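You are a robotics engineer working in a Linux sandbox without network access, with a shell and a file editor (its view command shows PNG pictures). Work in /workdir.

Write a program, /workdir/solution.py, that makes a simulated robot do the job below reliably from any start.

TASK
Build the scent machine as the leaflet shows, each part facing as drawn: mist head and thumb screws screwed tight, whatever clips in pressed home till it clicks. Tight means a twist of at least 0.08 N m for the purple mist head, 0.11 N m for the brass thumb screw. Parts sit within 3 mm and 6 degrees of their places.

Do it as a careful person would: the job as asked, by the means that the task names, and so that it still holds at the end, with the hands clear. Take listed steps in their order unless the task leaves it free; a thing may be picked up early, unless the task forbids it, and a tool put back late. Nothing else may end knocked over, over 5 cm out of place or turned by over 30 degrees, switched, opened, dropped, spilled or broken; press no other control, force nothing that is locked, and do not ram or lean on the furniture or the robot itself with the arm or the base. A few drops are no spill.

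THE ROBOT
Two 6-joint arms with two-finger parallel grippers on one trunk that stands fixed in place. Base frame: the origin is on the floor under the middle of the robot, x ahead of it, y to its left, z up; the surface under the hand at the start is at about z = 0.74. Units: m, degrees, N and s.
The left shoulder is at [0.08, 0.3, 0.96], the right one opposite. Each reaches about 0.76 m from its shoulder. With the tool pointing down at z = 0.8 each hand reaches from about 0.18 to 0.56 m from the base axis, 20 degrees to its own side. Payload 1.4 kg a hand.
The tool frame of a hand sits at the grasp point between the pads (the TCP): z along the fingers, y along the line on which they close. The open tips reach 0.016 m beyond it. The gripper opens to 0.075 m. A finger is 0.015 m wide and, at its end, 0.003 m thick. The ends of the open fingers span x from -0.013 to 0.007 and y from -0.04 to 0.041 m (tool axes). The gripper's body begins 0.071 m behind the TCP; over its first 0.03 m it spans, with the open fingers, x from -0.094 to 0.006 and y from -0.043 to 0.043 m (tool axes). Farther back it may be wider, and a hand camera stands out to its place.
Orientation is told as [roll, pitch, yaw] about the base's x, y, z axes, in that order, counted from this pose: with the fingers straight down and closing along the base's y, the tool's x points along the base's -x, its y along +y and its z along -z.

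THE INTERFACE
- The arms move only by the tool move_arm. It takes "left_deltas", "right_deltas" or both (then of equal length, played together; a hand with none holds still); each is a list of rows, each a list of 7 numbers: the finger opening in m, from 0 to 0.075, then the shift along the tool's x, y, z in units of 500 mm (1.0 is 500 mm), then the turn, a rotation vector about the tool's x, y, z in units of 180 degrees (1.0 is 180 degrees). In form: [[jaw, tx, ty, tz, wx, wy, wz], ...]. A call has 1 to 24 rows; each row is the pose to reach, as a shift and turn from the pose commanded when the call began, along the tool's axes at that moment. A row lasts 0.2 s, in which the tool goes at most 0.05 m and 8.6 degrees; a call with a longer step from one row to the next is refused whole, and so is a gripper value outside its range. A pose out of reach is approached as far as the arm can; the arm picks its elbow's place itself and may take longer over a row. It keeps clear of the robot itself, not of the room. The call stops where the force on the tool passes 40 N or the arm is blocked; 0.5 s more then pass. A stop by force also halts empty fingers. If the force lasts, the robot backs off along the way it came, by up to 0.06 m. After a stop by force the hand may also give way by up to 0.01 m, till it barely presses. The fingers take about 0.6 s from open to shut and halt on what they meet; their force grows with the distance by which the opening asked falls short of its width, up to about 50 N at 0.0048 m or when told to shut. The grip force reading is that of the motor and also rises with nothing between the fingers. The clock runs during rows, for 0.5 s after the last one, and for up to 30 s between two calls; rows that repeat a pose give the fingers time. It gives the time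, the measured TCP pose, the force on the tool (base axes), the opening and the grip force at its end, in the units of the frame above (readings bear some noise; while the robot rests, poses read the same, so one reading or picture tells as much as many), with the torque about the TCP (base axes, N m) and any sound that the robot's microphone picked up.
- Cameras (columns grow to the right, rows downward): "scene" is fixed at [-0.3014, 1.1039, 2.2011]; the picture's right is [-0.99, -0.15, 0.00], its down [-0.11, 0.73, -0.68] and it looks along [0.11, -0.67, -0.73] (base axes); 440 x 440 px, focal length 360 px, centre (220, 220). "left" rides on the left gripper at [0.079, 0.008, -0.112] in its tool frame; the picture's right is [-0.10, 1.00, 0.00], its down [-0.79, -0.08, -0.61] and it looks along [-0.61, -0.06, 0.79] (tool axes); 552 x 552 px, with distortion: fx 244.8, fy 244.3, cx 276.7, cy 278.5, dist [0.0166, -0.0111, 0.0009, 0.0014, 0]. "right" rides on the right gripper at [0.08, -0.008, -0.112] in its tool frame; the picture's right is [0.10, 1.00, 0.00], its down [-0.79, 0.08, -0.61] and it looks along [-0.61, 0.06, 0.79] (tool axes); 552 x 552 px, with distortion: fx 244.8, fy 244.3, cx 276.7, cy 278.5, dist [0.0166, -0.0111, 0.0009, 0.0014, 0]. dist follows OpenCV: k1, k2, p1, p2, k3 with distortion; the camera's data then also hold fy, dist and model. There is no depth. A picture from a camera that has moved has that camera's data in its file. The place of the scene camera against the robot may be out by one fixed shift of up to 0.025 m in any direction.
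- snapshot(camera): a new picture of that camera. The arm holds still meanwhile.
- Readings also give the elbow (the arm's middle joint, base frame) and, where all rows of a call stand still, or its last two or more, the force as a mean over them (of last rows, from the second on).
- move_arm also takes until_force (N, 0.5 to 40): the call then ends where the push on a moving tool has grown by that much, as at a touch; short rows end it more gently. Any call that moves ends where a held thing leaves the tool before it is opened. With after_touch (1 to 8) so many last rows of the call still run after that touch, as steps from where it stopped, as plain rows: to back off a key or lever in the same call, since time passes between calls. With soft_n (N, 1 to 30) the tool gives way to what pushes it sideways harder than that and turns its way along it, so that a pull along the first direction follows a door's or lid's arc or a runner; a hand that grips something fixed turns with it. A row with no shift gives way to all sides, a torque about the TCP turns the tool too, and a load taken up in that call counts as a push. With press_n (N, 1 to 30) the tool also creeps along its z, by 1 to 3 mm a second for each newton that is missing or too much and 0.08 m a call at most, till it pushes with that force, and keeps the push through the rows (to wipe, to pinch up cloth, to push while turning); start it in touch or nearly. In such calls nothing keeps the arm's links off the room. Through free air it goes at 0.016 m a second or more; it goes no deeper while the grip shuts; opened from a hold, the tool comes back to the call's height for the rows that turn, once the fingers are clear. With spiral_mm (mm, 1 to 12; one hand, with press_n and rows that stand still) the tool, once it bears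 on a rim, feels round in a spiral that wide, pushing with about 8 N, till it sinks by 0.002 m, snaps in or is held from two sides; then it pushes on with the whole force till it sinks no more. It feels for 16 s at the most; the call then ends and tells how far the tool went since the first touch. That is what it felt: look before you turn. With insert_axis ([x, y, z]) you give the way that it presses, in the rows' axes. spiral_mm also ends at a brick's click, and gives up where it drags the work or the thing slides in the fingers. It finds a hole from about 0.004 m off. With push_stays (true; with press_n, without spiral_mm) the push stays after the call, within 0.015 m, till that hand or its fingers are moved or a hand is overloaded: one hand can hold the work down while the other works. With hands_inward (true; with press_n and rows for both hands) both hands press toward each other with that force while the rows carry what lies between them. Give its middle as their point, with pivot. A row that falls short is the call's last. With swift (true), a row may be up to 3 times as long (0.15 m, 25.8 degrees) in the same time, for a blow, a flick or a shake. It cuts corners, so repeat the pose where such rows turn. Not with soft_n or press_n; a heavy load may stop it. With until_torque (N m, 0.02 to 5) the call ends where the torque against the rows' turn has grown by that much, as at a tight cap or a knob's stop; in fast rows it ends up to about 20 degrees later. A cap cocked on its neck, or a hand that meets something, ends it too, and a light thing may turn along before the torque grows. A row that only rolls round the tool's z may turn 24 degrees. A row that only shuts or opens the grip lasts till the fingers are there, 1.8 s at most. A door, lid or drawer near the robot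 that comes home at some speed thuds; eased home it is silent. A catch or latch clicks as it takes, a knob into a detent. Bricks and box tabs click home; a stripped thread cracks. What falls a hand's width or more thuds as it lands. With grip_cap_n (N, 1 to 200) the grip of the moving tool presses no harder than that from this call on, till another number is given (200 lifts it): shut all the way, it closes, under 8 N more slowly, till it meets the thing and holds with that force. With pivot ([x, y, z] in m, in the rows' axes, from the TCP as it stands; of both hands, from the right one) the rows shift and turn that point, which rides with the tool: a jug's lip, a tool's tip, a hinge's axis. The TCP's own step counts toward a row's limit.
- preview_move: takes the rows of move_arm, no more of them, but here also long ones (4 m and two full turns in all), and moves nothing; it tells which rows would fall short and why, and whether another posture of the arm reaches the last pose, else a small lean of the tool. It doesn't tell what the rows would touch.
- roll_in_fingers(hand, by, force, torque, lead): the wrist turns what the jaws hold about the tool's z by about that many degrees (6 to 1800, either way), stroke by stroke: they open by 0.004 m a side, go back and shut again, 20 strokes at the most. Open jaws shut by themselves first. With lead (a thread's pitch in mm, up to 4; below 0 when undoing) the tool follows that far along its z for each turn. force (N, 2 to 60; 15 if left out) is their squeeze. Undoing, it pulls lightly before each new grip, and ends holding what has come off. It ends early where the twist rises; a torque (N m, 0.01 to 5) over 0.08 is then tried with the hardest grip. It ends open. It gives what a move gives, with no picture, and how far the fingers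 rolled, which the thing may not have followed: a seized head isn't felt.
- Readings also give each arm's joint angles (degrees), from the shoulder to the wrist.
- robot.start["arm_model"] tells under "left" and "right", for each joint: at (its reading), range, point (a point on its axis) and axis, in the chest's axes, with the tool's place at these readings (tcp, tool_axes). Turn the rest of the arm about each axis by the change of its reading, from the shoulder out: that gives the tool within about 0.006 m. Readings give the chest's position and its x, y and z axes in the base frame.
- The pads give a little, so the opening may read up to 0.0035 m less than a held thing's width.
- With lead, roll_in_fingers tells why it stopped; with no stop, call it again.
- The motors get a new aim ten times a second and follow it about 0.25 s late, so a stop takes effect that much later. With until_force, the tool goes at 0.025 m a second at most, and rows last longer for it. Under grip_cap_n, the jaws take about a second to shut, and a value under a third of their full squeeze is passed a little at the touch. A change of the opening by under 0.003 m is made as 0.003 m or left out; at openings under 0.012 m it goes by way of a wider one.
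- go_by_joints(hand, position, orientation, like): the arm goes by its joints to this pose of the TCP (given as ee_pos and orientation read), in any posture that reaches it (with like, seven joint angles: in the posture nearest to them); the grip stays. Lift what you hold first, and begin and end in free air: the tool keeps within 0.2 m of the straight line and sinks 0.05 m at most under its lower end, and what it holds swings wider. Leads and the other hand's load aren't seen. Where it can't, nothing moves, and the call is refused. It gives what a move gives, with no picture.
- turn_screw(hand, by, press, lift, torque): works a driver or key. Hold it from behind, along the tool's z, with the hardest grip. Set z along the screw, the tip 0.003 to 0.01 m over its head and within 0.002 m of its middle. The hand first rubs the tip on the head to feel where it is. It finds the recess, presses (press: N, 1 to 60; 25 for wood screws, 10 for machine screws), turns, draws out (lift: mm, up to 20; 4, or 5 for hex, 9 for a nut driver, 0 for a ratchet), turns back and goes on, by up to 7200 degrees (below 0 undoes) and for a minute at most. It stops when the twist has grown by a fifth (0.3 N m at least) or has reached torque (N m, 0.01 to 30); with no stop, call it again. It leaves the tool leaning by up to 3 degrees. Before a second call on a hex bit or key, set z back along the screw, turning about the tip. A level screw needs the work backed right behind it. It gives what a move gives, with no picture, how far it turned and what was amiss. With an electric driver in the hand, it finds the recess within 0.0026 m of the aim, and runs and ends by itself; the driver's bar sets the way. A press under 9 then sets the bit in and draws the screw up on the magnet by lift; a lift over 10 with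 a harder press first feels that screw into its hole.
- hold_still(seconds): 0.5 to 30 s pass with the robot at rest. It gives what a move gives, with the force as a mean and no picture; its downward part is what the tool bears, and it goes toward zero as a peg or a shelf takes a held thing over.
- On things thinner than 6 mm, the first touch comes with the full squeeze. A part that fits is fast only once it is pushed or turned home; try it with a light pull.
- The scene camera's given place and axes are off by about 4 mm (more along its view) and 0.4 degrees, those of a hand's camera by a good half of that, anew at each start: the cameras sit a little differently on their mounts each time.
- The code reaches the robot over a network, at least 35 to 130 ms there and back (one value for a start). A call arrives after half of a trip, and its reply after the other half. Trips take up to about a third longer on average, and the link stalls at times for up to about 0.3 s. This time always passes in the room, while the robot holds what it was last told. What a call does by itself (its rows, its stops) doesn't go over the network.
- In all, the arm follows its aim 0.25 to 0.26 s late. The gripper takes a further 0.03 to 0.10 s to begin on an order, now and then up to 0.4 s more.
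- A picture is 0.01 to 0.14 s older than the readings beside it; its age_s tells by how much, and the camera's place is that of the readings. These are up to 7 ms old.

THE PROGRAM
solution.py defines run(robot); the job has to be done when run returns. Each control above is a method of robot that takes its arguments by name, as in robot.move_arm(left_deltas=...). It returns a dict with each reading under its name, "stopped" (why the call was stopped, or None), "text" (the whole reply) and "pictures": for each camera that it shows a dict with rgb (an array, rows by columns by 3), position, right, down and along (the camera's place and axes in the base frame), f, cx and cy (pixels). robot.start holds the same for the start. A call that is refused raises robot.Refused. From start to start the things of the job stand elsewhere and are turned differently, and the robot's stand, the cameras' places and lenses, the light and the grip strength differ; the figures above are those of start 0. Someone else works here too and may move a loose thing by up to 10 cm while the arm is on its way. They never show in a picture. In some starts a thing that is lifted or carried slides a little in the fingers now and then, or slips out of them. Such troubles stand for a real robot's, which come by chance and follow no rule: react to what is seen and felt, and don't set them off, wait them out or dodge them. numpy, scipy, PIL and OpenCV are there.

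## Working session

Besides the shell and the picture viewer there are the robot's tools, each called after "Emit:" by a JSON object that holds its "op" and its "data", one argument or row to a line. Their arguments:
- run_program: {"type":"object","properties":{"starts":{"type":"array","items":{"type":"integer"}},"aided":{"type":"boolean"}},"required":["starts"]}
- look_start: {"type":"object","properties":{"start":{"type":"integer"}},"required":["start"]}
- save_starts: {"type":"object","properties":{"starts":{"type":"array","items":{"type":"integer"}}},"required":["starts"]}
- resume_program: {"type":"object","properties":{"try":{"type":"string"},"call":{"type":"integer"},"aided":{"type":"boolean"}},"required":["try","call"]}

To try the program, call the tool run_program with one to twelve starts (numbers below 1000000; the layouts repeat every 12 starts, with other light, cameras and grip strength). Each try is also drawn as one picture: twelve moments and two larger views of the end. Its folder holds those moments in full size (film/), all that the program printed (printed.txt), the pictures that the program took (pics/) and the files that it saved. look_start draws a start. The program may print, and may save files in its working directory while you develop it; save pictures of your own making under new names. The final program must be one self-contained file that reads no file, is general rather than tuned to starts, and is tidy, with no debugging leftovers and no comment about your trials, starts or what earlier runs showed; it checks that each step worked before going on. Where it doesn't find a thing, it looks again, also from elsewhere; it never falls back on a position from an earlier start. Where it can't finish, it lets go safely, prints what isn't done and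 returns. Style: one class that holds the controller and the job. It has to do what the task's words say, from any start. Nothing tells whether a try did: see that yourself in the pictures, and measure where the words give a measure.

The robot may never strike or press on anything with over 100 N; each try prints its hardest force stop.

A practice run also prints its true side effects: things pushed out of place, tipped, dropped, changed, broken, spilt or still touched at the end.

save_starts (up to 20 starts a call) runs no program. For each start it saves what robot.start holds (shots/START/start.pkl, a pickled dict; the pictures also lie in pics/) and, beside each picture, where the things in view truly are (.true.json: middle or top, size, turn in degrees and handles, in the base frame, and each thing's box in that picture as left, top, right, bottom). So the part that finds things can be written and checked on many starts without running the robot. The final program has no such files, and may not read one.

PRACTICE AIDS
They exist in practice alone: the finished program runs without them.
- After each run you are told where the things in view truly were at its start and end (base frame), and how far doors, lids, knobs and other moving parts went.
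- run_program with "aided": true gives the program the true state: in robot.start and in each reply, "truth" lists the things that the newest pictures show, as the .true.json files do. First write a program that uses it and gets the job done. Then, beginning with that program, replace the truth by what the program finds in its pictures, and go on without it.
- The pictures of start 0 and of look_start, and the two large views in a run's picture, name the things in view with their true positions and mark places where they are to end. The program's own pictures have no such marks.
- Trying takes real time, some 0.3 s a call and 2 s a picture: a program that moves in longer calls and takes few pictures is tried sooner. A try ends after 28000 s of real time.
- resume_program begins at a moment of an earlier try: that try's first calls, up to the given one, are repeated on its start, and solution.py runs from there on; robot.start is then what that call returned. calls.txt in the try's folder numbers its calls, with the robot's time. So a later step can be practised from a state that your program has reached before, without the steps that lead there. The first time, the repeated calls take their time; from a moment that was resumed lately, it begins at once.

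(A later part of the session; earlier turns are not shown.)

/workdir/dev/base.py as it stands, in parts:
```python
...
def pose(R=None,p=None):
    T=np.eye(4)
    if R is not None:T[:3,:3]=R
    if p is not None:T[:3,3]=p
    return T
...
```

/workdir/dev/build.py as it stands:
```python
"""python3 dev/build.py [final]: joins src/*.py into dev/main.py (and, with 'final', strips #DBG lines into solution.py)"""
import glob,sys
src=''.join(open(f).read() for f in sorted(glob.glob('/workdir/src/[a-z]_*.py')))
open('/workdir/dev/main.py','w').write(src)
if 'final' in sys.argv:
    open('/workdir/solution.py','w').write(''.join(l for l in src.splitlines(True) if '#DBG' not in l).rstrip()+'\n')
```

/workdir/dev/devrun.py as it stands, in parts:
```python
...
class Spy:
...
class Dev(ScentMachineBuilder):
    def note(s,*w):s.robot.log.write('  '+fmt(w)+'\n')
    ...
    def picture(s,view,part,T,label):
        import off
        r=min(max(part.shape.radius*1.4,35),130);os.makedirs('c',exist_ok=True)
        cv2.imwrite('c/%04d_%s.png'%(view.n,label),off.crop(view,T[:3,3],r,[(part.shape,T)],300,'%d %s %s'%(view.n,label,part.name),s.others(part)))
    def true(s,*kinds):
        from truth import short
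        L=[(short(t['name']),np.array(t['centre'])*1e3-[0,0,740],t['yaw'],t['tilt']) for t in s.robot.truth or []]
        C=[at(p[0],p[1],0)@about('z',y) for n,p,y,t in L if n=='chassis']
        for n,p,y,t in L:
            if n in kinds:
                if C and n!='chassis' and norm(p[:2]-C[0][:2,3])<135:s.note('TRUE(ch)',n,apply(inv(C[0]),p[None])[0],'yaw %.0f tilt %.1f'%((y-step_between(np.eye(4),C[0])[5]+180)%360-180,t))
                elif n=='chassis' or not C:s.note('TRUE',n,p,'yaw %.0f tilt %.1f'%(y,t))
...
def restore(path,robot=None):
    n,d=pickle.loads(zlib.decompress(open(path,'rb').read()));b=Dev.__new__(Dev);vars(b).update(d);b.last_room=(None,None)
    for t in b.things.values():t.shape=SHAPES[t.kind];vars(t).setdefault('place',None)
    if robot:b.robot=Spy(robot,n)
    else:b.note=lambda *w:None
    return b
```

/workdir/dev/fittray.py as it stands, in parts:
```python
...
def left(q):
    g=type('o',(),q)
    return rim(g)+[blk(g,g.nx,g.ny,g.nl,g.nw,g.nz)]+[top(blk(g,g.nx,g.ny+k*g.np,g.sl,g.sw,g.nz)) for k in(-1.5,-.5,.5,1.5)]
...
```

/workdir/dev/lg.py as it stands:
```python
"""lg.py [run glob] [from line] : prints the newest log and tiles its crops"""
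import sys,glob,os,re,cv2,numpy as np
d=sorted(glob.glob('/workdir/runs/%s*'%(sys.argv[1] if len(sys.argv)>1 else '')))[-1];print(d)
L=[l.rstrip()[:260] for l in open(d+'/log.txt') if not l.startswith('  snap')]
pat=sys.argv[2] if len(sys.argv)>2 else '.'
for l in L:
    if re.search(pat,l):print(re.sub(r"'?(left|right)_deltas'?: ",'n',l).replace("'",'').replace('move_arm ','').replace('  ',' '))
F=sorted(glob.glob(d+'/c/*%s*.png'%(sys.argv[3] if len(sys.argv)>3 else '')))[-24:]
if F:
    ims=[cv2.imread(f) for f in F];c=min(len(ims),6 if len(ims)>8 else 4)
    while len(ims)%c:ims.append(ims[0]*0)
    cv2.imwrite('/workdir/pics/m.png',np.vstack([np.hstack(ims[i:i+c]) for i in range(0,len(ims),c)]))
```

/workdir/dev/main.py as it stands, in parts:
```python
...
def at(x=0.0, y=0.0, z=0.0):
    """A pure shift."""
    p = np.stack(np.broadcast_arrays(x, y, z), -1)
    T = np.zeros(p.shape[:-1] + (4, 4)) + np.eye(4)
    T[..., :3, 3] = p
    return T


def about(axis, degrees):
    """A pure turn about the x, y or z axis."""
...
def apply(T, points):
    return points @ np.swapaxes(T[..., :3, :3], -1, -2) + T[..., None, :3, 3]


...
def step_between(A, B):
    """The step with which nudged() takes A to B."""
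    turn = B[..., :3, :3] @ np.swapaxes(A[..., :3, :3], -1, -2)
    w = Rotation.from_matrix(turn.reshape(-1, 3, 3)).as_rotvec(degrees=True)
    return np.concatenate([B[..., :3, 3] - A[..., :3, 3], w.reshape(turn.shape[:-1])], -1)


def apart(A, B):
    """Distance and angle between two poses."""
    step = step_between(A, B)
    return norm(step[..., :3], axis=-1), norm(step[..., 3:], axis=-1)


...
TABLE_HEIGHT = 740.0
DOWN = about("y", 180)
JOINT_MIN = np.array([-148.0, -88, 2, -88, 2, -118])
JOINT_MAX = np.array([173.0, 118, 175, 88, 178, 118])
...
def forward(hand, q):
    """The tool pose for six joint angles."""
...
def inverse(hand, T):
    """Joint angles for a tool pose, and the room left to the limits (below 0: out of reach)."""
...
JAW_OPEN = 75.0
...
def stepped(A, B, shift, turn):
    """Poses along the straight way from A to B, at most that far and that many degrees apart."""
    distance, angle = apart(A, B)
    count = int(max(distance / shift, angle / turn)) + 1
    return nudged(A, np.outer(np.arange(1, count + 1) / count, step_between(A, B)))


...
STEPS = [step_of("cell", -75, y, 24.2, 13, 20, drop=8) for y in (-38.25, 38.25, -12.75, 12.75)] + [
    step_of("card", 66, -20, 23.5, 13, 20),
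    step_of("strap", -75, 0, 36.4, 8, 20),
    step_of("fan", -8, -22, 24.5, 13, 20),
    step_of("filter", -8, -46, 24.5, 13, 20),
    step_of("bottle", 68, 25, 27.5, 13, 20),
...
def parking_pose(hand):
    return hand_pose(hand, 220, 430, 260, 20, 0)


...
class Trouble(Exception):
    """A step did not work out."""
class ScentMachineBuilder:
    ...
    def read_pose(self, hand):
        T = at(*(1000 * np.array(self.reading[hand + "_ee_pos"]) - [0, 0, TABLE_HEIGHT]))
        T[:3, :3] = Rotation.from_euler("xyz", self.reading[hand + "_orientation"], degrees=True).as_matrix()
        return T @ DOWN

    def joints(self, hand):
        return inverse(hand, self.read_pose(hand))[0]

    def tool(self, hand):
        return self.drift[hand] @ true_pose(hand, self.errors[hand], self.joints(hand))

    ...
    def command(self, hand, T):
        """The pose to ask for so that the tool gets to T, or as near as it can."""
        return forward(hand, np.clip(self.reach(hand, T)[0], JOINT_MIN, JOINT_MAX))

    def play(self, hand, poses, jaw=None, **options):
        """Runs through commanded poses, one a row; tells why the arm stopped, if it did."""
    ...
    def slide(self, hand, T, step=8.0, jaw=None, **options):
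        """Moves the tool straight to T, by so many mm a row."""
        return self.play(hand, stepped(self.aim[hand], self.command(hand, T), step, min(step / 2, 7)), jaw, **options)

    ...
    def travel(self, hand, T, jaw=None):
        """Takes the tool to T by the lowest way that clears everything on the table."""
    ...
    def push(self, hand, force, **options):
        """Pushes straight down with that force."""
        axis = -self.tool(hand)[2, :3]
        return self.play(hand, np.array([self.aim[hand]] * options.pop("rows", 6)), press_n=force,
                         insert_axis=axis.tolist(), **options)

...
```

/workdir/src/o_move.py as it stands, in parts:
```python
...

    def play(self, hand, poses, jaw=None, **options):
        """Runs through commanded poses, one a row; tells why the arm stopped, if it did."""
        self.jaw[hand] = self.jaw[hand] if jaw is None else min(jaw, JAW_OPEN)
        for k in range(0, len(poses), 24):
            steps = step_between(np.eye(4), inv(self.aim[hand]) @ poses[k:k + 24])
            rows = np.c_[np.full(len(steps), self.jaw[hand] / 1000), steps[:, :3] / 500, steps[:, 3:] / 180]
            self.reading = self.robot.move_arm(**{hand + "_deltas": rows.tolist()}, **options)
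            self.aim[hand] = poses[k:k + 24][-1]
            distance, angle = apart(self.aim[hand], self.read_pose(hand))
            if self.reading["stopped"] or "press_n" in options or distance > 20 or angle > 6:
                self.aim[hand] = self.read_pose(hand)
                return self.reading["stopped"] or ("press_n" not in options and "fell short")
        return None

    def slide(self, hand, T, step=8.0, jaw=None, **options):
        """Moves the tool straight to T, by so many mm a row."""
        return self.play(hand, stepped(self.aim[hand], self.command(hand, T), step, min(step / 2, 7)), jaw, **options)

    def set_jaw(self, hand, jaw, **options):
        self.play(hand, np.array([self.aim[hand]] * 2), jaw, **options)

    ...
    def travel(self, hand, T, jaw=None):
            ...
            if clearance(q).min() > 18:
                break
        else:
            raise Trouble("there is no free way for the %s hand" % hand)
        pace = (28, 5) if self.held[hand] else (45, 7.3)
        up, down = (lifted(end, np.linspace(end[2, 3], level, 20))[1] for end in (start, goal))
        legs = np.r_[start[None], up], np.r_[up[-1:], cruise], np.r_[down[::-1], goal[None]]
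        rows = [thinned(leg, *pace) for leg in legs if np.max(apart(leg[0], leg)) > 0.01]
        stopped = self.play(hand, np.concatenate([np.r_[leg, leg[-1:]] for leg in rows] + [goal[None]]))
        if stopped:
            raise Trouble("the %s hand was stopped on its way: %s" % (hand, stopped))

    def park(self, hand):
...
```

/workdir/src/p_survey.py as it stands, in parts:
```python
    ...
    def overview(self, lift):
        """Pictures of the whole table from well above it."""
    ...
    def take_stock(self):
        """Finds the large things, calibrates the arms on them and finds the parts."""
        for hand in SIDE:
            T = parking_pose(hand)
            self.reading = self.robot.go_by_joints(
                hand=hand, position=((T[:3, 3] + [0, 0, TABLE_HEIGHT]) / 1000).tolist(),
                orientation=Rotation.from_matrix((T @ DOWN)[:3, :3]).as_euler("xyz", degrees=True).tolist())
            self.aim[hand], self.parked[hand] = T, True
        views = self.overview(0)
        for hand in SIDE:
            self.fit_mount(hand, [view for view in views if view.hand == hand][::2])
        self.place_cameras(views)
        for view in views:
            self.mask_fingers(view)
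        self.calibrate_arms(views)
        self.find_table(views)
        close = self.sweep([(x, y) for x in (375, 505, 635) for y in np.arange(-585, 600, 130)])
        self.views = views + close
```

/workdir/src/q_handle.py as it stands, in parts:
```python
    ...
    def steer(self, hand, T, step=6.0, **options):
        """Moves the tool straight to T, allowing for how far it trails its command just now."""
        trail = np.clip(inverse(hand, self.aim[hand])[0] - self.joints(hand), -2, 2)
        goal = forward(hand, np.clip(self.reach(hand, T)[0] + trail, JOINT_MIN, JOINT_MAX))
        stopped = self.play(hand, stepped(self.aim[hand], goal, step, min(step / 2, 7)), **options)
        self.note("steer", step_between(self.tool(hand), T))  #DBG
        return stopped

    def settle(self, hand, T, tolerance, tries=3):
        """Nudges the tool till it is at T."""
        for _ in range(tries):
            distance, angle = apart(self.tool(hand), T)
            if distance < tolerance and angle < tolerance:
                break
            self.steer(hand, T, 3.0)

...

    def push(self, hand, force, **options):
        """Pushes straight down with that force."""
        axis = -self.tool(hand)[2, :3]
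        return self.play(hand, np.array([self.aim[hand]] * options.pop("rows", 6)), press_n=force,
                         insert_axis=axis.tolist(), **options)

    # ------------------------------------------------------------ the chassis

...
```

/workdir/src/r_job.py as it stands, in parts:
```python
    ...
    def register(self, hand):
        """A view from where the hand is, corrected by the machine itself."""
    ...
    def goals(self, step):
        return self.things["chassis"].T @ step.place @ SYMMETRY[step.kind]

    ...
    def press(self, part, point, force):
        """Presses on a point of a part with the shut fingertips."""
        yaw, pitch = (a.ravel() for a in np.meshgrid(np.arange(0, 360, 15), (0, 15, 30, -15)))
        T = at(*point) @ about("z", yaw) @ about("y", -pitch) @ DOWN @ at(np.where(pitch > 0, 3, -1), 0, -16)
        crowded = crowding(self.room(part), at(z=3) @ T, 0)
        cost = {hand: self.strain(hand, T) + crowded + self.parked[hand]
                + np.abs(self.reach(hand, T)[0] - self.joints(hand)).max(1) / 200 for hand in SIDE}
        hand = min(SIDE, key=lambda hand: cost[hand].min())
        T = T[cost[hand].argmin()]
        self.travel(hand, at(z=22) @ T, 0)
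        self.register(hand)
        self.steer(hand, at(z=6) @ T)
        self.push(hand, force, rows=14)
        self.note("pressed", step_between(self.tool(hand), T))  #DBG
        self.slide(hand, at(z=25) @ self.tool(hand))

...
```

Emit:
{"op": "resume_program", "data": {
  "try": "014_start36",
  "call": 109,
  "aided": true
}}

```text
start 36: the program ran to its end; ended at 483 s after 134 calls; force stops 0; side effects: sm cell on the floor; sm cell on the floor; sm base is still touched; picture: runs/019_start36/film.png
truly, at the start (base frame, m): scent machine chassis middle [0.51, -0.123, 0.784], turned 97.0 degrees; black fan middle [0.524, -0.286, 0.76], turned 25.0 degrees; yellow air filter middle [0.412, -0.449, 0.768], turned -90.0 degrees; air pump middle [0.628, -0.402, 0.771], turned -40.0 degrees; square oil bottle middle [0.567, -0.437, 0.769], turned 28.0 degrees; white suction tube middle [0.493, -0.483, 0.763], turned -118.0 degrees; white cover middle [0.572, 0.185, 0.794], turned -90.0 degrees; blue cell middle [0.343, 0.3, 0.747], turned -69.0 degrees; blue cell middle [0.42, 0.18, 0.753], turned 40.0 degrees; blue cell middle [0.448, 0.268, 0.756], turned -90.0 degrees; blue cell middle [0.428, 0.103, 0.753], turned 107.0 degrees; red cell strap middle [0.467, 0.13, 0.751], turned 0.0 degrees; green circuit card middle [0.361, -0.555, 0.746], turned -76.0 degrees; orange air bridge middle [0.46, -0.416, 0.753], turned 100.0 degrees; purple mist head middle [0.593, -0.338, 0.761], turned -168.0 degrees; brass thumb screw middle [0.641, -0.508, 0.758], turned 83.0 degrees
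truly, at the end (base frame, m): scent machine chassis middle [0.279, 0.35, 0.792], turned -10.0 degrees; square oil bottle middle [0.337, -0.16, 0.763], turned 77.0 degrees; white cover middle [0.623, 0.393, 0.794], turned -111.0 degrees; blue cell middle [0.188, -0.806, 0.007], turned 83.0 degrees; blue cell middle [0.477, 0.432, 0.753], turned 21.0 degrees; blue cell middle [0.342, 0.266, 0.007], turned -49.0 degrees; blue cell middle [0.463, 0.346, 0.753], turned 89.0 degrees; red cell strap middle [0.509, 0.359, 0.751], turned -19.0 degrees; orange air bridge middle [0.378, -0.094, 0.747], turned -86.0 degrees; silver nozzle middle [0.435, 0.497, 0.749], turned 47.0 degrees; black timer wheel middle [0.338, 0.187, 0.747], turned 90.0 degrees; machine fittings board middle [0.512, -0.449, 0.763], turned -90.0 degrees; scent machine leaflet middle [0.794, -0.136, 0.873], turned -84.0 degrees; machine parts board middle [0.562, 0.402, 0.745], turned -109.0 degrees
```

```bash
cd /workdir; python3 dev/lg.py "" "====|plan|press|seated|TRUE|hover|rror|roub|\|.|sound|CHECK" "[lp][er][fe][ts]"
```

```text
/workdir/runs/019_start36
 ===== cell0
 plan 2.33 left 14.50 [ 17.5  0. -13. ] tilts 0.31 0.00
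 hover [ 0.24 -0.57 -17.42 -1.29  0.52 -1.17]
 hover [ 1.74 0.32 1.67 0.33 0.22 -0.2 ]
 hover [ 1.38 0.41 1.52 -0.02 0.01 -0.14]
#132 t272 l {n6, press_n: 20, spiral_mm: 4} F[-3.4, 2.7, 10.0] w13.4 g30 the left tool went since the first touch: [0.0002, 0.0002, -0.001]
 seated [-0.75 1.77 -9.93 3.91 2.81 -0.17]
 TRUE(ch) cell [-73.67 -37.72 33. ] yaw 0 tilt 9.0
 TRUE(ch) cell [-74.69 -38.7  29. ] yaw 2 tilt 16.0
#140 t281 l {n14, press_n: 25} F[-4.0, 2.5, 19.7] w13.2 g30
 pressed [-0.19 4.33 9.9  0.11 0.87 0.27]
 TRUE(ch) cell [-85.31 -36.04 30. ] yaw -4 tilt 20.0
 CHECKPOINT s0 call 142 real 36 cpu 6
 ===== cell1
  raise Trouble("the %s hand was stopped on its way: %s" % (hand, stopped))
main.Trouble: the left hand was stopped on its way: fell short
 ===== cell1
 plan 2.17 left 14.50 [-15.5  0. -11. ] tilts 0.20 0.00
 hover [ -1.91 -0.5 -16.32  0.03  0.99  2.44]
 hover [-13.21 -0.28  0.26 -0.52 -0.41  0.54]
 hover [-0.48 -0.42 6.37 -0.33 -0.34 0.01]
#162 t330 l {n6, press_n: 20, spiral_mm: 4} F[2.9, -1.5, 6.3] w13.4 g26 the left tool went since the first touch: [0.0006, 0.0, 0.0]
 seated [-0.51 0.75 -7.98 0.03 0.75 0.37]
 TRUE(ch) cell [-74.69 -12.26 32. ] yaw -1 tilt 105.0
 TRUE(ch) cell [-83.17 -35.5  30. ] yaw -18 tilt 22.0
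 TRUE(ch) cell [-74.69 -12.26 30. ] yaw -2 tilt 102.0
 TRUE(ch) cell [-83.27 -36.5  30. ] yaw -16 tilt 23.0
#170 t341 l {n14, press_n: 25} F[-0.2, 0.8, 17.2] w0.0 g20
 pressed [ 1.68 2.55 15.77 -0.64 1.46 0.28]
 TRUE(ch) cell [-74.59 -11.27 30. ] yaw -2 tilt 102.0
 TRUE(ch) cell [-83.27 -36.5  30. ] yaw -16 tilt 22.0
 CHECKPOINT s2 call 172 real 72 cpu 10
 ===== cell2
  raise Trouble("the %s hand was stopped on its way: %s" % (hand, stopped))
main.Trouble: the left hand was stopped on its way: fell short
 ===== strap5
  raise Trouble("the %s hand was stopped on its way: %s" % (hand, stopped))
main.Trouble: the left hand was stopped on its way: fell short
 ===== fan7
  raise Trouble("the %s hand was stopped on its way: %s" % (hand, stopped))
main.Trouble: the left hand was stopped on its way: fell short
 ===== filter6
 plan inf left 8 [ 1.5 0. 11. ] tilts 89.39 180.00
  raise Trouble("there is no way to take the " + part.kind)
main.Trouble: there is no way to take the filter
 ===== bottle8
 plan 1.98 right 36 [-6.8  0.  11.78] tilts 30.76 30.00
 hover [-10.11  4.09 -14.84 -1.3  -0.88 -0.33]
 hover [ 0.78 -3.05 0.66 -3.05 0.4  1.96]
 hover [-9.76 13.31 -3.11 0.08 -2.64 0.35]
#202 t410 r {n6, press_n: 20, spiral_mm: 4} F[-0.3, 1.8, 10.6] w35.8 g31 the right tool went since the first touch: [0.0003, -0.0004, 0.0007]
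 seated [-10.57  0.57 -13.7  -4.52  8.82 -2.86]
#210 t422 r {n14, press_n: 25} F[-5.2, -1.4, 20.0] w0.0 g0
 pressed [-0.43 0.36 39.96 0.93 1.61 0.04]
 CHECKPOINT s8 call 212 real 134 cpu 15
 ===== pump9
  raise Trouble("the %s hand was stopped on its way: %s" % (hand, stopped))
main.Trouble: the right hand was stopped on its way: fell short
 ===== bridge11
 plan 2.17 right 14 [-15.5  0.  13. ] tilts 1.22 0.00
 hover [ 4.28 -4.35 -23.83 -2.22  6.25 -0.38]
 hover [-4.31 1.64 -9.93 -2.83 -0.05 1.02]
 hover [-1.14 3.09 3.16 -2.97 -1.22 1.55]
#233 t472 r {n6, press_n: 20, spiral_mm: 4} F[1.9, 4.0, 11.4] w13.7 g29 the right tool went since the first touch: [-0.0008, -0.0018, -0.0048]
 seated [ 2.67 -0.1 43.58 -2.79 -3.49 -0.6 ]
#241 t482 r {n14, press_n: 25} F[-0.1, 0.5, 5.0] w0.0 g38
 pressed [ 1.94 -2.76 60.89 -0.66 0.05 -0.52]
 CHECKPOINT s11 call 243 real 170 cpu 18
```

```bash
cd /workdir; python3 dev/lg.py | sed -n '20,75p'
```

```text
 steer [-0.25 1.82 0.57 0.15 0.06 0.19]
#121 t242 l {n1} F[-0.3, -0.8, 1.6] w30.7 g1
 steer [-0.18 0.03 1.01 0.16 -0.04 0.1 ]
#122 t243 l {n2, grip_cap_n: 30} F[0.9, -0.6, 0.7] w13.7 g26
#123 t245 l {n6} F[0.2, -0.1, -2.3] w13.7 g27
 anchor left 0.48 845.13 [ 0.73 -0.69 -1.08 -0.63 0.08 -0.04]
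 held cell0 0.83 0.63 101.16 [ 0.29 -0.03 0.82 -0.08 -1.32 0.41]
#125 t249 l {n18} F[0.4, -1.7, -0.5] w13.7 g26
 register 0.35 1277.50 [-0.66 -1.3 -0.17 -1.17 -1.11 -1. ]
 register 0.71 1274.97 [-0.69 -2.65 1.88 -0.78 0.49 -1.17]
 held cell0 0.71 0.63 101.40 [-0.02 -0.  0.03 -0.  0.82 -0.1 ]
 hover [ 0.24 -0.57 -17.42 -1.29  0.52 -1.17]
#127 t252 l {n3} F[1.1, -1.0, -0.7] w13.7 g26
 steer [ 0.97 -0.25 2.24 -0.39 0.06 -0.36]
 register 0.71 1283.65 [ 0.65 0.7 -0.7  0.04 0.09 0.12]
 held cell0 0.72 0.63 101.09 [-0.07 -0.12 0.12 -0.02 -0.67 0.04]
 hover [ 1.74 0.32 1.67 0.33 0.22 -0.2 ]
#129 t253 l {n1} F[-1.1, 1.8, -0.6] w13.7 g26
 steer [ 1.81 -0.02 1.35 -0.06 -0.12 0.1 ]
 register 0.70 1283.30 [-0.58 0.53 0.02 0.08 0.12 0. ]
 held cell0 0.74 0.62 101.08 [ 0.03 -0.06 -0.04 -0.01 0.05 -0.24]
 hover [ 1.38 0.41 1.52 -0.02 0.01 -0.14]
#131 t254 l {n1} F[-2.9, 3.6, -0.7] w13.7 g26
 steer [-0.74 0.67 -0.51 -0.04 0.1 -0.04]
#132 t272 l {n6, press_n: 20, spiral_mm: 4} F[-3.4, 2.7, 10.0] w13.4 g30 the left tool went since the first touch: [0.0002, 0.0002, -0.001]
 register 0.71 1279.49 [ 0.12 -0.36 -1.54 -0.1  0.14 0.03]
 held cell0 0.77 0.59 99.56 [-0.11 -0.06 -0.22 0.01 -3.02 0. ]
 seated [-0.75 1.77 -9.93 3.91 2.81 -0.17]
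 TRUE(ch) cell [-73.67 -37.72 33. ] yaw 0 tilt 9.0
#134 t273 l {n2} F[-0.5, 0.2, 8.6] w22.3 g0
#135 t274 l {n5} F[-0.1, -1.2, 1.1] w22.3 g0
 register 0.72 1282.48 [-0.2 -0.06 1.8  0.13 -0.21 0.01]
 TRUE(ch) cell [-74.69 -38.7  29. ] yaw 2 tilt 16.0
#137 t276 l {n7} F[0.4, -1.0, 0.1] w13.2 g30
 register 0.73 1235.98 [ 0.26 -1.27 1.56 -0.65 0.53 -0.81]
#139 t278 l {n3} F[-3.9, 4.2, 2.4] w13.2 g29
 steer [ 0.34 2.22 -6.04 0.31 0.27 0.28]
#140 t281 l {n14, press_n: 25} F[-4.0, 2.5, 19.7] w13.2 g30
 pressed [-0.19 4.33 9.9  0.11 0.87 0.27]
#141 t282 l {n4} F[-0.3, -0.7, 10.7] w13.2 g30
 register 0.77 1144.10 [-0.36 -0.46 -1.46 -0.03 0.22 -0.11]
 TRUE(ch) cell [-85.31 -36.04 30. ] yaw -4 tilt 20.0
 CHECKPOINT s0 call 142 real 36 cpu 6
 ===== cell1
#143 t286 l {n15} F[0.6, -0.2, 1.1] w74.6 g0
 /dev/main.py", line 1288, in look_at
  self.travel(hand, T, JAW_OPEN)
  ~~~~~~~~~~~^^^^^^^^^^^^^^^^^^^
 File "/workdir/dev/main.py", line 1243, in travel
  raise Trouble("the %s hand was stopped on its way: %s" % (hand, stopped))
main.Trouble: the left hand was stopped on its way: fell short
 ===== cell1
#144 t288 l {n5} F[0.9, 1.0, -1.3] w74.6 g0
 anchor left 0.53 1480.37 [ 1.18 -2.88 -2.1 -0.25 -0.14 0.03]
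#146 t291 l {n15} F[1.3, 0.3, -0.8] w74.6 g0
 anchor left 0.65 591.32 [ 0.86 -1.27 -0.58 -0.37 -0.3 -0.24]
```

```bash
cd /workdir
cat > solution.py <<'E'
import sys;sys.path.insert(0,'/workdir/dev')
from devrun import *
def gbj(b,h,T):
    q=inverse(h,T)[0]
    b.reading=b.robot.go_by_joints(hand=h,position=((T[:3,3]+[0,0,740])/1e3).tolist(),orientation=Rotation.from_matrix((T@DOWN)[:3,:3]).as_euler('xyz',degrees=True).tolist());b.aim[h]=T
def run(robot):
    b=restore('/workdir/runs/014_start36/ck_chassis.pkl',robot)
    b.robot.n=109;h='left';D=[]
    def rec(tag):D.append((tag,inverse(h,b.aim[h])[0],b.joints(h)))
    try:
        C=b.things['chassis'].T
        T=C@at(-10,45,17)@about('z',60)@DOWN@at(z=-16)
        T=at(420,-0,16+60)@DOWN
        T[:3,3]=apply(C,np.array([[-75,0,17+16]]))[0]
        b.travel(h,at(z=60)@T,0);H=at(z=40)@T
        b.slide(h,H);rec('first')
        rng=np.random.default_rng(1)
        for k in range(14):
            q=inverse(h,b.aim[h])[0]+rng.normal(size=6)*[.25,.25,.25,.5,.5,.7]
            b.play(h,forward(h,q)[None]);rec('A')
        q0=inverse(h,b.command(h,H))[0];up=inverse(h,b.command(h,at(z=14)@H))[0]-q0
        b.note('up',up)
        for size in (.6,1.2):
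          back=np.where(np.abs(up)<size,np.where(up<0,-size,size),up)
          for k in range(6):
            q=q0+rng.normal(size=6)*[.15,.15,.15,.3,.3,.5]
            b.play(h,forward(h,q+back*np.array([.5,1,1,.75,.5,.25,0])[:,None]));rec('B%.1f'%size)
        for n in (10,25):
            b.slide(h,at(z=8)@T)
            b.push(h,n,rows=14);P=b.read_pose(h);b.note('pressed',step_between(b.command(h,T),P))
            b.push(h,n,rows=14);P=b.read_pose(h);b.note('pressed',step_between(b.command(h,T),P))
            gbj(b,h,P);b.note('relaxed',step_between(P,b.read_pose(h)))
            b.slide(h,at(z=25)@b.tool(h));b.note('up',step_between(P,b.read_pose(h)))
        b.slide(h,at(z=8)@T);b.push(h,25,rows=20);P=b.read_pose(h)
        for k in range(8):
            b.aim[h]=P;b.play(h,(at(z=8)@P)[None]);b.note('back',step_between(P,b.read_pose(h)))
    except Exception:b.note(traceback.format_exc()[-500:])
    for t,c,q in D:b.note(t,'cmd',c-D[0][1],'lag',c-q)
E
```

```text
(no output)
```

Emit:
{"op": "resume_program", "data": {
  "try": "014_start36",
  "call": 109,
  "aided": true
}}

```text
start 36: the program ran to its end; ended at 294 s after 50 calls; force stops 0; side effects: sm base is still touched; picture: runs/020_start36/film.png
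truly, at the start (base frame, m): scent machine chassis middle [0.51, -0.123, 0.784], turned 97.0 degrees; black fan middle [0.524, -0.286, 0.76], turned 25.0 degrees; yellow air filter middle [0.412, -0.449, 0.768], turned -90.0 degrees; air pump middle [0.628, -0.402, 0.771], turned -40.0 degrees; square oil bottle middle [0.567, -0.437, 0.769], turned 28.0 degrees; white suction tube middle [0.493, -0.483, 0.763], turned -118.0 degrees; white cover middle [0.572, 0.185, 0.794], turned -90.0 degrees; blue cell middle [0.343, 0.3, 0.747], turned -69.0 degrees; blue cell middle [0.42, 0.18, 0.753], turned 40.0 degrees; blue cell middle [0.448, 0.268, 0.756], turned -90.0 degrees; blue cell middle [0.428, 0.103, 0.753], turned 107.0 degrees; red cell strap middle [0.467, 0.13, 0.751], turned 0.0 degrees; green circuit card middle [0.361, -0.555, 0.746], turned -76.0 degrees; orange air bridge middle [0.46, -0.416, 0.753], turned 100.0 degrees; purple mist head middle [0.593, -0.338, 0.761], turned -168.0 degrees; brass thumb screw middle [0.641, -0.508, 0.758], turned 83.0 degrees
truly, at the end (base frame, m): scent machine chassis middle [0.382, -0.082, 0.784], turned -89.0 degrees; black fan middle [0.524, -0.286, 0.76], turned 25.0 degrees; yellow air filter middle [0.412, -0.449, 0.768], turned -90.0 degrees; white suction tube middle [0.493, -0.483, 0.763], turned -118.0 degrees; white cover middle [0.572, 0.185, 0.794], turned -90.0 degrees; blue cell middle [0.343, 0.3, 0.747], turned -69.0 degrees; blue cell middle [0.42, 0.18, 0.753], turned 40.0 degrees; blue cell middle [0.448, 0.268, 0.756], turned -90.0 degrees; blue cell middle [0.428, 0.103, 0.753], turned 107.0 degrees; red cell strap middle [0.467, 0.13, 0.751], turned 0.0 degrees; green circuit card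 middle [0.361, -0.555, 0.746], turned -76.0 degrees; orange air bridge middle [0.46, -0.416, 0.753], turned 100.0 degrees; purple mist head middle [0.593, -0.338, 0.761], turned -168.0 degrees; brass thumb screw middle [0.641, -0.508, 0.758], turned 83.0 degrees; brass thumb screw middle [0.344, -0.45, 0.752], turned 67.0 degrees; silver nozzle middle [0.405, 0.333, 0.749], turned 165.0 degrees
```

```bash
cd /workdir; python3 dev/lg.py | awk 'NR>30 || /up|rror/'
```

```text
 up [ 0.  -1.  -1.45 2.44 0.  0. ]
#138 t260 l {n7} F[0.5, 0.3, -0.3] w0.0 g38
#139 t262 l {n7} F[4.6, -3.7, 0.4] w0.0 g38
#140 t264 l {n5} F[0.0, -1.2, 0.7] w0.0 g39
#141 t267 l {n14, press_n: 10} F[-0.5, 0.6, 9.1] w0.0 g39
 pressed [ 0.47 -2.19 1.55 -0.31 -0.46 -0.02]
#142 t270 l {n14, press_n: 10} F[-0.1, 1.7, 11.3] w0.0 g38
 pressed [ 0.17 -2.59 1.25 -0.31 -0.36 -0.02]
#143 t271 go_by_joints l {} F[2.6, -2.8, -0.4] w0.0 g39
 relaxed [0. 1.9 2.2 0.1 0.2 0.1]
#144 t272 l {n4} F[1.8, -1.4, -1.0] w0.0 g38
 up [-1.3 2.3 23.3 0.2 0.3 -0. ]
#145 t274 l {n3} F[-0.3, 1.2, 0.8] w0.0 g39
#146 t277 l {n14, press_n: 25} F[-3.1, 4.5, 21.5] w0.0 g39
 pressed [-0.13 -2.79 -0.45 -0.81 0.34 -0.11]
#147 t280 l {n14, press_n: 25} F[-1.4, 3.8, 25.8] w0.0 g39
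 pressed [-0.13 -2.89 -1.15 -0.6  0.64 -0.11]
#148 t281 go_by_joints l {} F[3.1, -2.4, -0.1] w0.0 g38
 relaxed [ 0.7  1.2  4.4 -0.2  0.2  0.01]
#149 t282 l {n4} F[0.6, 0.2, -1.1] w0.0 g39
 up [-0.2 1.3 24.8 0.1 0.4 -0. ]
#150 t284 l {n3} F[-1.6, 1.0, -0.1] w0.0 g39
#151 t288 l {n20, press_n: 25} F[-4.0, 6.0, 23.5] w0.0 g38
#152 t289 l {n1} F[1.0, 2.2, 20.5] w0.0 g39
 back [0.1 0. 1. 0. 0. 0. ]
#153 t290 l {n1} F[-2.3, 2.8, 18.6] w0.0 g39
 back [ 0.2 0.5 1.3 -0.1 -0.1 0. ]
#154 t290 l {n1} F[3.2, -1.4, 14.0] w0.0 g39
 back [ 0.1  0.1  2.3 -0.2 -0.2  0.01]
#155 t291 l {n1} F[3.9, -0.6, 13.4] w0.0 g38
 back [ 0.2  0.1  2.6 -0.4 -0.4  0.01]
#156 t292 l {n1} F[0.6, 1.3, 8.7] w0.0 g38
 back [ 0.1  0.3  2.7 -0.3 -0.3  0.01]
#157 t293 l {n1} F[2.0, -0.7, 6.0] w0.0 g38
 back [ 0.2  0.2  3.2 -0.4 -0.4  0.01]
#158 t293 l {n1} F[2.3, -1.4, 4.8] w0.0 g38
 back [ 0.2  0.3  3.6 -0.4 -0.4  0.01]
#159 t294 l {n1} F[1.5, 0.5, 1.1] w0.0 g39
 back [-0.3 0.3 4.3 -0.1 -0.6 0. ]
 first cmd [0. 0. 0. 0. 0. 0.] lag [-0.14 0.5  0.4 -0.39 0.23 0.08]
 A cmd [ 0.09 0.21 0.08 -0.65 0.45 0.31] lag [-0.13 0.46 -0.03 -0.2  0.11 -0.08]
 A cmd [-0.05 0.35 0.17 -0.5  0.47 0.7 ] lag [-0.2  0.5 -0.  -0.02 0.11 0.07]
 A cmd [-0.23 0.31 0.05 -0.21 0.49 0.49] lag [-0.28 0.34 -0.21 0.12 0.17 -0.02]
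 A cmd [-0.43 0.25 0.06 -0.34 1.13 1.2 ] lag [-0.16 0.32 -0.29 0.08 0.39 0.21]
 A cmd [-1.11 -0.23 0.01 -0.55 1.24 1.35] lag [-0.06 -0.19 -0.21 -0.06 0.23 0.24]
 A cmd [-0.58 -0.5 -0.08 0.47 1.56 1.81] lag [ 0.39 -0.15 -0.66 0.46 0.37 0.33]
 A cmd [-0.7 -0.92 -0.04 0.52 0.95 1.33] lag [ 0.11 -0.45 -0.1 -0.06 -0.17 0.2 ]
 A cmd [-0.72 -1.15 -0.07 0.57 0.97 0.98] lag [ 0.03 -0.14 -0.17 0.19 -0.1 -0.03]
 A cmd [-0.57 -0.93 0.01 0.16 1.33 0.63] lag [ 0.01 -0.03 -0.02 -0.29 -0.03 -0.44]
 A cmd [-0.35 -1.2  0.24 0.15 0.71 0.41] lag [-0.09 -0.23 -0.18 0.27 -0.34 -0.18]
 A cmd [-0.34 -1.13 -0.  -0.4  0.81 0.08] lag [-0.15 -0.07 -0.47 0.29 -0.11 -0.29]
 A cmd [-0.28 -0.94 -0.41 -0.28 1.42 -0.13] lag [-0.01 -0.15 0.05 -0.16 0.3 -0.41]
 A cmd [-0.48 -0.75 -0.35 0.17 1.25 -1.16] lag [-0.24 0.24 -0.18 0.5  0.17 -0.48]
 A cmd [-0.51 -0.86 -0.16 0.27 0.43 -2. ] lag [-0.08 0.1 -0.13 0.05 -0.21 -0.23]
 B0.6 cmd [ 0.13 0.1 -0.1 -0.  0.13 0.23] lag [-0.23 0.35 0.33 -0.43 -0.31 -0.3 ]
 B0.6 cmd [ 0.13 0.04 -0.01 -0.08 0.32 -1.13] lag [-0.05 0.21 0.22 -0.28 -0.12 -0.18]
 B0.6 cmd [-0.02 0.  -0.21 0.1 -0.2  0.43] lag [-0.02 0.21 0.39 -0.16 0.02 -0.16]
 B0.6 cmd [-0.02 0.1  0.18 0.11 -0.26 -0.76] lag [-0.2  0.26 0.42 -0.19 -0.22 -0.32]
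 B0.6 cmd [ 0.26 -0.02 -0.1  0.04 -0.06 0.43] lag [-0.07 0.02 0.32 -0.49 0.03 -0.18]
 B0.6 cmd [ 0.01 0.  -0.11 0.14 -0.31 0.33] lag [-0.09 0.15 0.02 -0.14 -0.14 -0.24]
 B1.2 cmd [ 0.23 -0.23 -0.37 0.19 0.76 -0.5 ] lag [-0.12 0.4  0.16 -0.35 -0.13 -0.11]
 B1.2 cmd [-0.19 0.09 -0.13 -0.15 -0.1  0.27] lag [-0.14 0.55 -0.37 0.36 -0.3 -0.47]
 B1.2 cmd [-0.06 0.04 -0.03 -0.25 -0.1 -0.48] lag [-0.1  0.21 0.43 -0.41 -0.23 -0.09]
 B1.2 cmd [ 0.  -0.17 -0.16 0.44 -0.02 -0.03] lag [-0.13 0.27 0.3 -0.45 -0.41 -0.33]
 B1.2 cmd [ 0.08 -0.06 -0.03 0.13 0.08 -0.58] lag [-0.22 0.13 0.34 -0.51 -0.24 -0.25]
 B1.2 cmd [ 0.13 -0.09 -0.16 -0.27 -0.12 0.81] lag [-0.14 0.06 0.97 -0.65 -0.31 -0.43]
```

```bash
cd /workdir; cat > dev/cr.py <<'E'
import sys,glob,cv2,numpy as np
d=sorted(glob.glob('/workdir/runs/%s*'%sys.argv[1]))[-1];lo,hi=int(sys.argv[2]),int(sys.argv[3])
F=[f for f in sorted(glob.glob(d+'/c/*%s*.png'%(sys.argv[4] if len(sys.argv)>4 else ''))) if lo<=int(f.split('/')[-1][:4])<=hi][:24]
ims=[cv2.imread(f) for f in F];c=min(len(ims),6)
while len(ims)%c:ims.append(ims[0]*0)
cv2.imwrite('/workdir/pics/m.png',np.vstack([np.hstack(ims[i:i+c]) for i in range(0,len(ims),c)]))
E
python3 dev/cr.py 019 130 166 "[hl]e[lf]"
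```

```text
(no output)
```

View /workdir/pics/m.png

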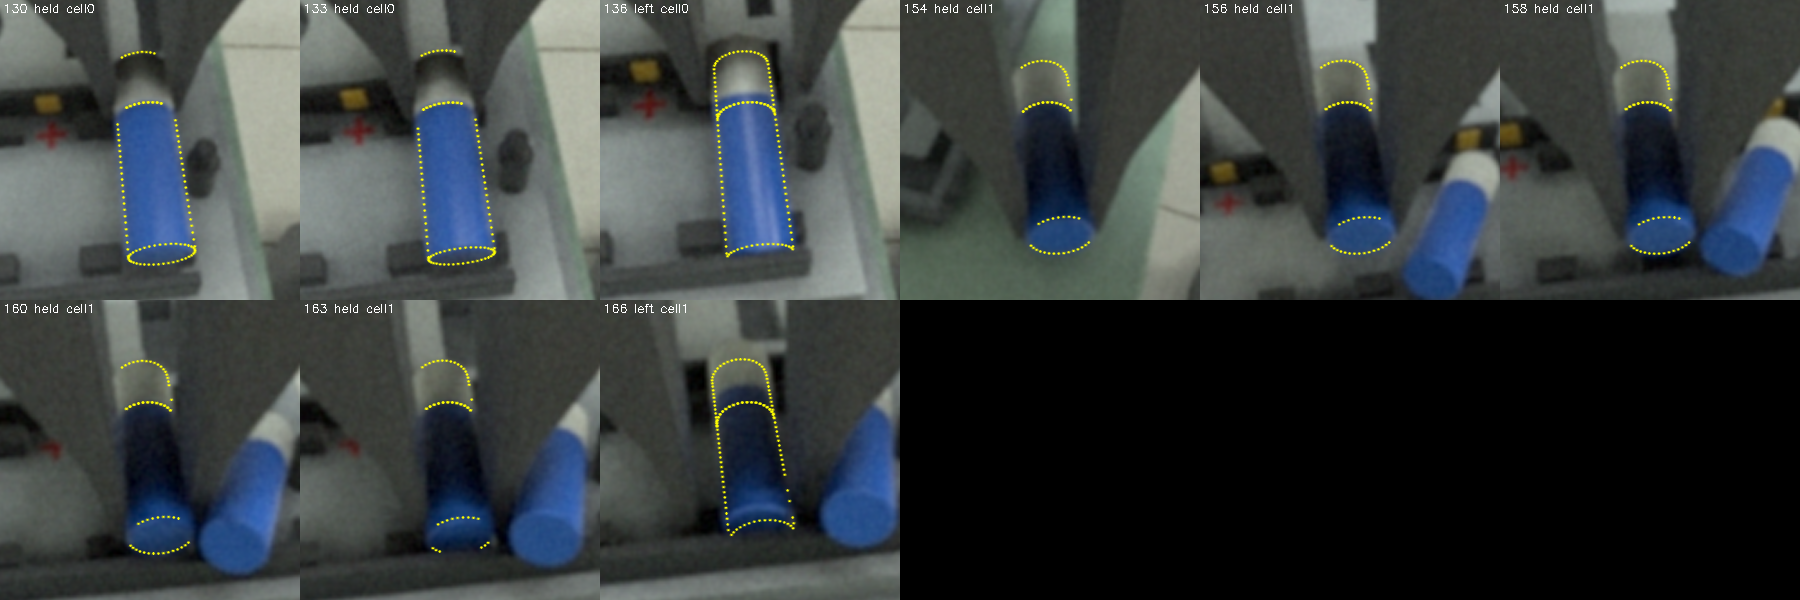

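```bash
cd /workdir; python3 - <<'E'
p='/workdir/src/o_move.py';s=open(p).read()
a=s.index("    def play(");b=s.index("    def slide(")
s=s[:a]+'''    def go_to(self, hand, pose):
        """Commands a pose outright, by the joints; tells whether the robot took it."""
        try:
            self.reading = self.robot.go_by_joints(
                hand=hand, position=((pose[:3, 3] + [0, 0, TABLE_HEIGHT]) / 1000).tolist(),
                orientation=Rotation.from_matrix((pose @ DOWN)[:3, :3]).as_euler("xyz", degrees=True).tolist(),
                like=list(self.reading[hand + "_joint angles"]))
        except self.robot.Refused:
            return False
        self.aim[hand] = pose
        return True

    def relax(self, hand, sink=0.0):
        """Takes the command, which a push or a stop leaves unknown, back to where the tool is."""
        for lift in (-sink, 2, 8):
            q = inverse(hand, at(z=lift) @ self.read_pose(hand))[0]
            if self.go_to(hand, forward(hand, np.clip(q, JOINT_MIN, JOINT_MAX))):
                return
        raise Trouble("the %s arm does not take its commands" % hand)

    def send(self, hand, poses, **options):
        """One call of move_arm through these commanded poses."""
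        steps = step_between(np.eye(4), inv(self.aim[hand]) @ poses)
        rows = np.c_[np.full(len(steps), self.jaw[hand] / 1000), steps[:, :3] / 500, steps[:, 3:] / 180]
        self.reading = self.robot.move_arm(**{hand + "_deltas": rows.tolist()}, **options)
        self.aim[hand] = poses[-1]

    def play(self, hand, poses, jaw=None, **options):
        """Runs through commanded poses, one a row."""
        self.jaw[hand] = self.jaw[hand] if jaw is None else min(jaw, JAW_OPEN)
        for k in range(0, len(poses), 24):
            self.send(hand, poses[k:k + 24], **options)
            distance, angle = apart(self.aim[hand], self.read_pose(hand))
            why = self.reading["stopped"] or (distance > 18 or angle > 6 or "out of reach" in self.reading["text"])
            if why:
                self.relax(hand)
                raise Trouble("the %s hand did not get through its move (%s)" % (hand, why))

'''+s[b:]
s=s.replace('''        stopped = self.play(hand, np.concatenate([np.r_[leg, leg[-1:]] for leg in rows] + [goal[None]]))
        if stopped:
            raise Trouble("the %s hand was stopped on its way: %s" % (hand, stopped))
''','''        self.play(hand, np.concatenate([np.r_[leg, leg[-1:]] for leg in rows] + [goal[None]]))
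''').replace("        return self.play(hand, stepped(self.aim[hand], self.command","        self.play(hand, stepped(self.aim[hand], self.command")
open(p,'w').write(s)
p='/workdir/src/p_survey.py';s=open(p).read()
a=s.index("            T = parking_pose(hand)");b=s.index("        views = self.overview(0)")
s=s[:a]+"            self.parked[hand] = self.go_to(hand, parking_pose(hand))\n"+s[b:]
open(p,'w').write(s)
p='/workdir/src/q_handle.py';s=open(p).read()
a=s.index("    def push(");b=s.index("    # ------------------------------------------------------------ the chassis")
s=s[:a]+'''    def push(self, hand, force, rows=(6,), **options):
        """Pushes straight down with that force, then eases off; gives the lowest tool pose and whether it clicked."""
        axis, clicked = -self.tool(hand)[2, :3], False
        for count in rows:
            self.send(hand, np.array([self.aim[hand]] * count), press_n=force, insert_axis=axis.tolist(), **options)
            clicked = "click" in self.reading["text"]
            if clicked or self.reading["stopped"]:
                break
        lowest = self.tool(hand)
        self.relax(hand, 2.0)
        return lowest, clicked

'''+s[b:]
s=s.replace("        stopped = self.play(hand, stepped(self.aim[hand], goal","        self.play(hand, stepped(self.aim[hand], goal").replace("        return stopped\n","")
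open(p,'w').write(s)
p='/workdir/src/r_job.py';s=open(p).read()
s=s.replace('''        self.push(hand, force, rows=14)
        self.note("pressed", step_between(self.tool(hand), T))  #DBG''','''        lowest, clicked = self.push(hand, force, (14, 10))
        self.note("pressed", step_between(T, lowest), step_between(T, self.tool(hand)))  #DBG''')
s=s.replace("self.travel(hand, at(z=22) @ T, 0)\n        self.register(hand)\n        self.steer(hand, at(z=6) @ T)","self.travel(hand, at(z=22) @ T)\n        self.set_jaw(hand, 0, grip_cap_n=15)\n        self.register(hand)\n        self.steer(hand, at(z=6 + 4) @ T)\n        self.settle(hand, at(z=6) @ T, 1.5)")
open(p,'w').write(s)
E
python3 dev/build.py
cat > solution.py <<'E'
import sys;sys.path.insert(0,'/workdir/dev')
from devrun import *
def run(robot):
    b=restore('/workdir/runs/014_start36/ck_chassis.pkl',robot)
    b.robot.n=132;b.reading=robot.start;h='left';b.parked={'left':False,'right':True};b.aim['right']=parking_pose('right');b.jaw[h]=22
    try:
        b.relax(h);p=b.things['cell0'];p.T=b.goals(STEPS[0])[0];b.slide(h,at(z=25)@b.tool(h))
        for f in (8,14,20,28):
            b.press(p,p.T[:3,3]+[0,0,7.25],f);v=b.register(h);b.true('cell','chassis');b.picture(v,p,p.T,'pressed')
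    except Exception:b.note(traceback.format_exc()[-500:])
E
```

```text
(no output)
```

Emit:
{"op": "resume_program", "data": {
  "try": "018_start36",
  "call": 132,
  "aided": true
}}

```text
start 36: the program ran to its end; ended at 259 s after 4 calls; force stops 0; side effects: none; picture: runs/021_start36/film.png
truly, at the start (base frame, m): scent machine chassis middle [0.51, -0.123, 0.784], turned 97.0 degrees; black fan middle [0.524, -0.286, 0.76], turned 25.0 degrees; yellow air filter middle [0.412, -0.449, 0.768], turned -90.0 degrees; air pump middle [0.628, -0.402, 0.771], turned -40.0 degrees; square oil bottle middle [0.567, -0.437, 0.769], turned 28.0 degrees; white suction tube middle [0.493, -0.483, 0.763], turned -118.0 degrees; white cover middle [0.572, 0.185, 0.794], turned -90.0 degrees; blue cell middle [0.343, 0.3, 0.747], turned -69.0 degrees; blue cell middle [0.42, 0.18, 0.753], turned 40.0 degrees; blue cell middle [0.448, 0.268, 0.756], turned -90.0 degrees; blue cell middle [0.428, 0.103, 0.753], turned 107.0 degrees; red cell strap middle [0.467, 0.13, 0.751], turned 0.0 degrees; green circuit card middle [0.361, -0.555, 0.746], turned -76.0 degrees; orange air bridge middle [0.46, -0.416, 0.753], turned 100.0 degrees; purple mist head middle [0.593, -0.338, 0.761], turned -168.0 degrees; brass thumb screw middle [0.641, -0.508, 0.758], turned 83.0 degrees
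truly, at the end (base frame, m): scent machine chassis middle [0.501, -0.122, 0.784], turned 100.0 degrees; black fan middle [0.524, -0.286, 0.76], turned 25.0 degrees; air pump middle [0.628, -0.402, 0.771], turned -40.0 degrees; white cover middle [0.572, 0.185, 0.794], turned -90.0 degrees; blue cell middle [0.421, 0.18, 0.753], turned 40.0 degrees; blue cell middle [0.349, 0.026, 0.747], turned -129.0 degrees; blue cell middle [0.428, 0.103, 0.753], turned 107.0 degrees; red cell strap middle [0.467, 0.13, 0.751], turned 0.0 degrees; purple mist head middle [0.593, -0.338, 0.761], turned -168.0 degrees; machine parts board middle [0.503, 0.185, 0.745], turned -90.0 degrees; scent machine leaflet middle [0.794, -0.136, 0.873], turned -84.0 degrees; machine fittings board middle [0.512, -0.449, 0.763], turned -90.0 degrees; roll-on fittings board middle [0.699, -0.258, 0.475], turned -90.0 degrees
```

```bash
cd /workdir; python3 dev/lg.py "" "press|TRUE|rror|roub|\|."
```

```text
/workdir/runs/021_start36
  raise Trouble("the %s hand did not get through its move (%s)" % (hand, why))
main.Trouble: the left hand did not get through its move (True)
```

```bash
cd /workdir; ls runs/018_start36/pics | head -30 | tr '\n' ' '; ls runs/01[5689]_start36/film runs/021_start36/film | tr '\n' ' '; python3 - <<'E'
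import cv2,glob,numpy as np
F=sorted(glob.glob('/workdir/runs/018_start36/pics/*left.png'));print([f[-12:] for f in F])
ims=[cv2.resize((255*(cv2.imread(f)[60:330,130:430][::-1,::-1]/255)**.6).astype('u1'),None,fx=3,fy=3,interpolation=cv2.INTER_CUBIC) for f in F[-6:-4]]
cv2.imwrite('/workdir/pics/m.png',np.hstack(ims))
E
```

```text
141_left.json 141_left.png 143_left.json 143_left.png 147_left.json 147_left.png 152_left.json 152_left.png 154_left.json 154_left.png 157_left.json 157_left.png 160_left.json 160_left.png 163_left.json 163_left.png 165_left.json 165_left.png 167_left.json 167_left.png runs/015_start36/film: 00_179s.png 01_179s.png 02_192s.png 03_192s.png 04_192s.png 05_192s.png 06_203s.png 07_203s.png 08_203s.png 09_203s.png 10_212s.png 11_212s.png  runs/016_start36/film: 00_179s.png 01_179s.png 02_192s.png 03_192s.png 04_192s.png 05_192s.png 06_206s.png 07_206s.png 08_206s.png 09_206s.png 10_206s.png 11_206s.png  runs/018_start36/film: 00_201s.png 01_212s.png 02_212s.png 03_223s.png 04_223s.png 05_237s.png 06_237s.png 07_252s.png 08_252s.png 09_270s.png 10_270s.png 11_281s.png  runs/019_start36/film: 00_215s.png 01_229s.png 02_242s.png 03_286s.png 04_302s.png 05_331s.png 06_349s.png 07_370s.png 08_390s.png 09_436s.png 10_460s.png 11_483s.png  runs/021_start36/film: 00_211s.png 01_211s.png 02_227s.png 03_227s.png 04_227s.png 05_240s.png 06_240s.png 07_253s.png 08_253s.png 09_253s.png 10_259s.png 11_259s.png ['141_left.png', '143_left.png', '147_left.png', '152_left.png', '154_left.png', '157_left.png', '160_left.png', '163_left.png', '165_left.png', '167_left.png']
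```

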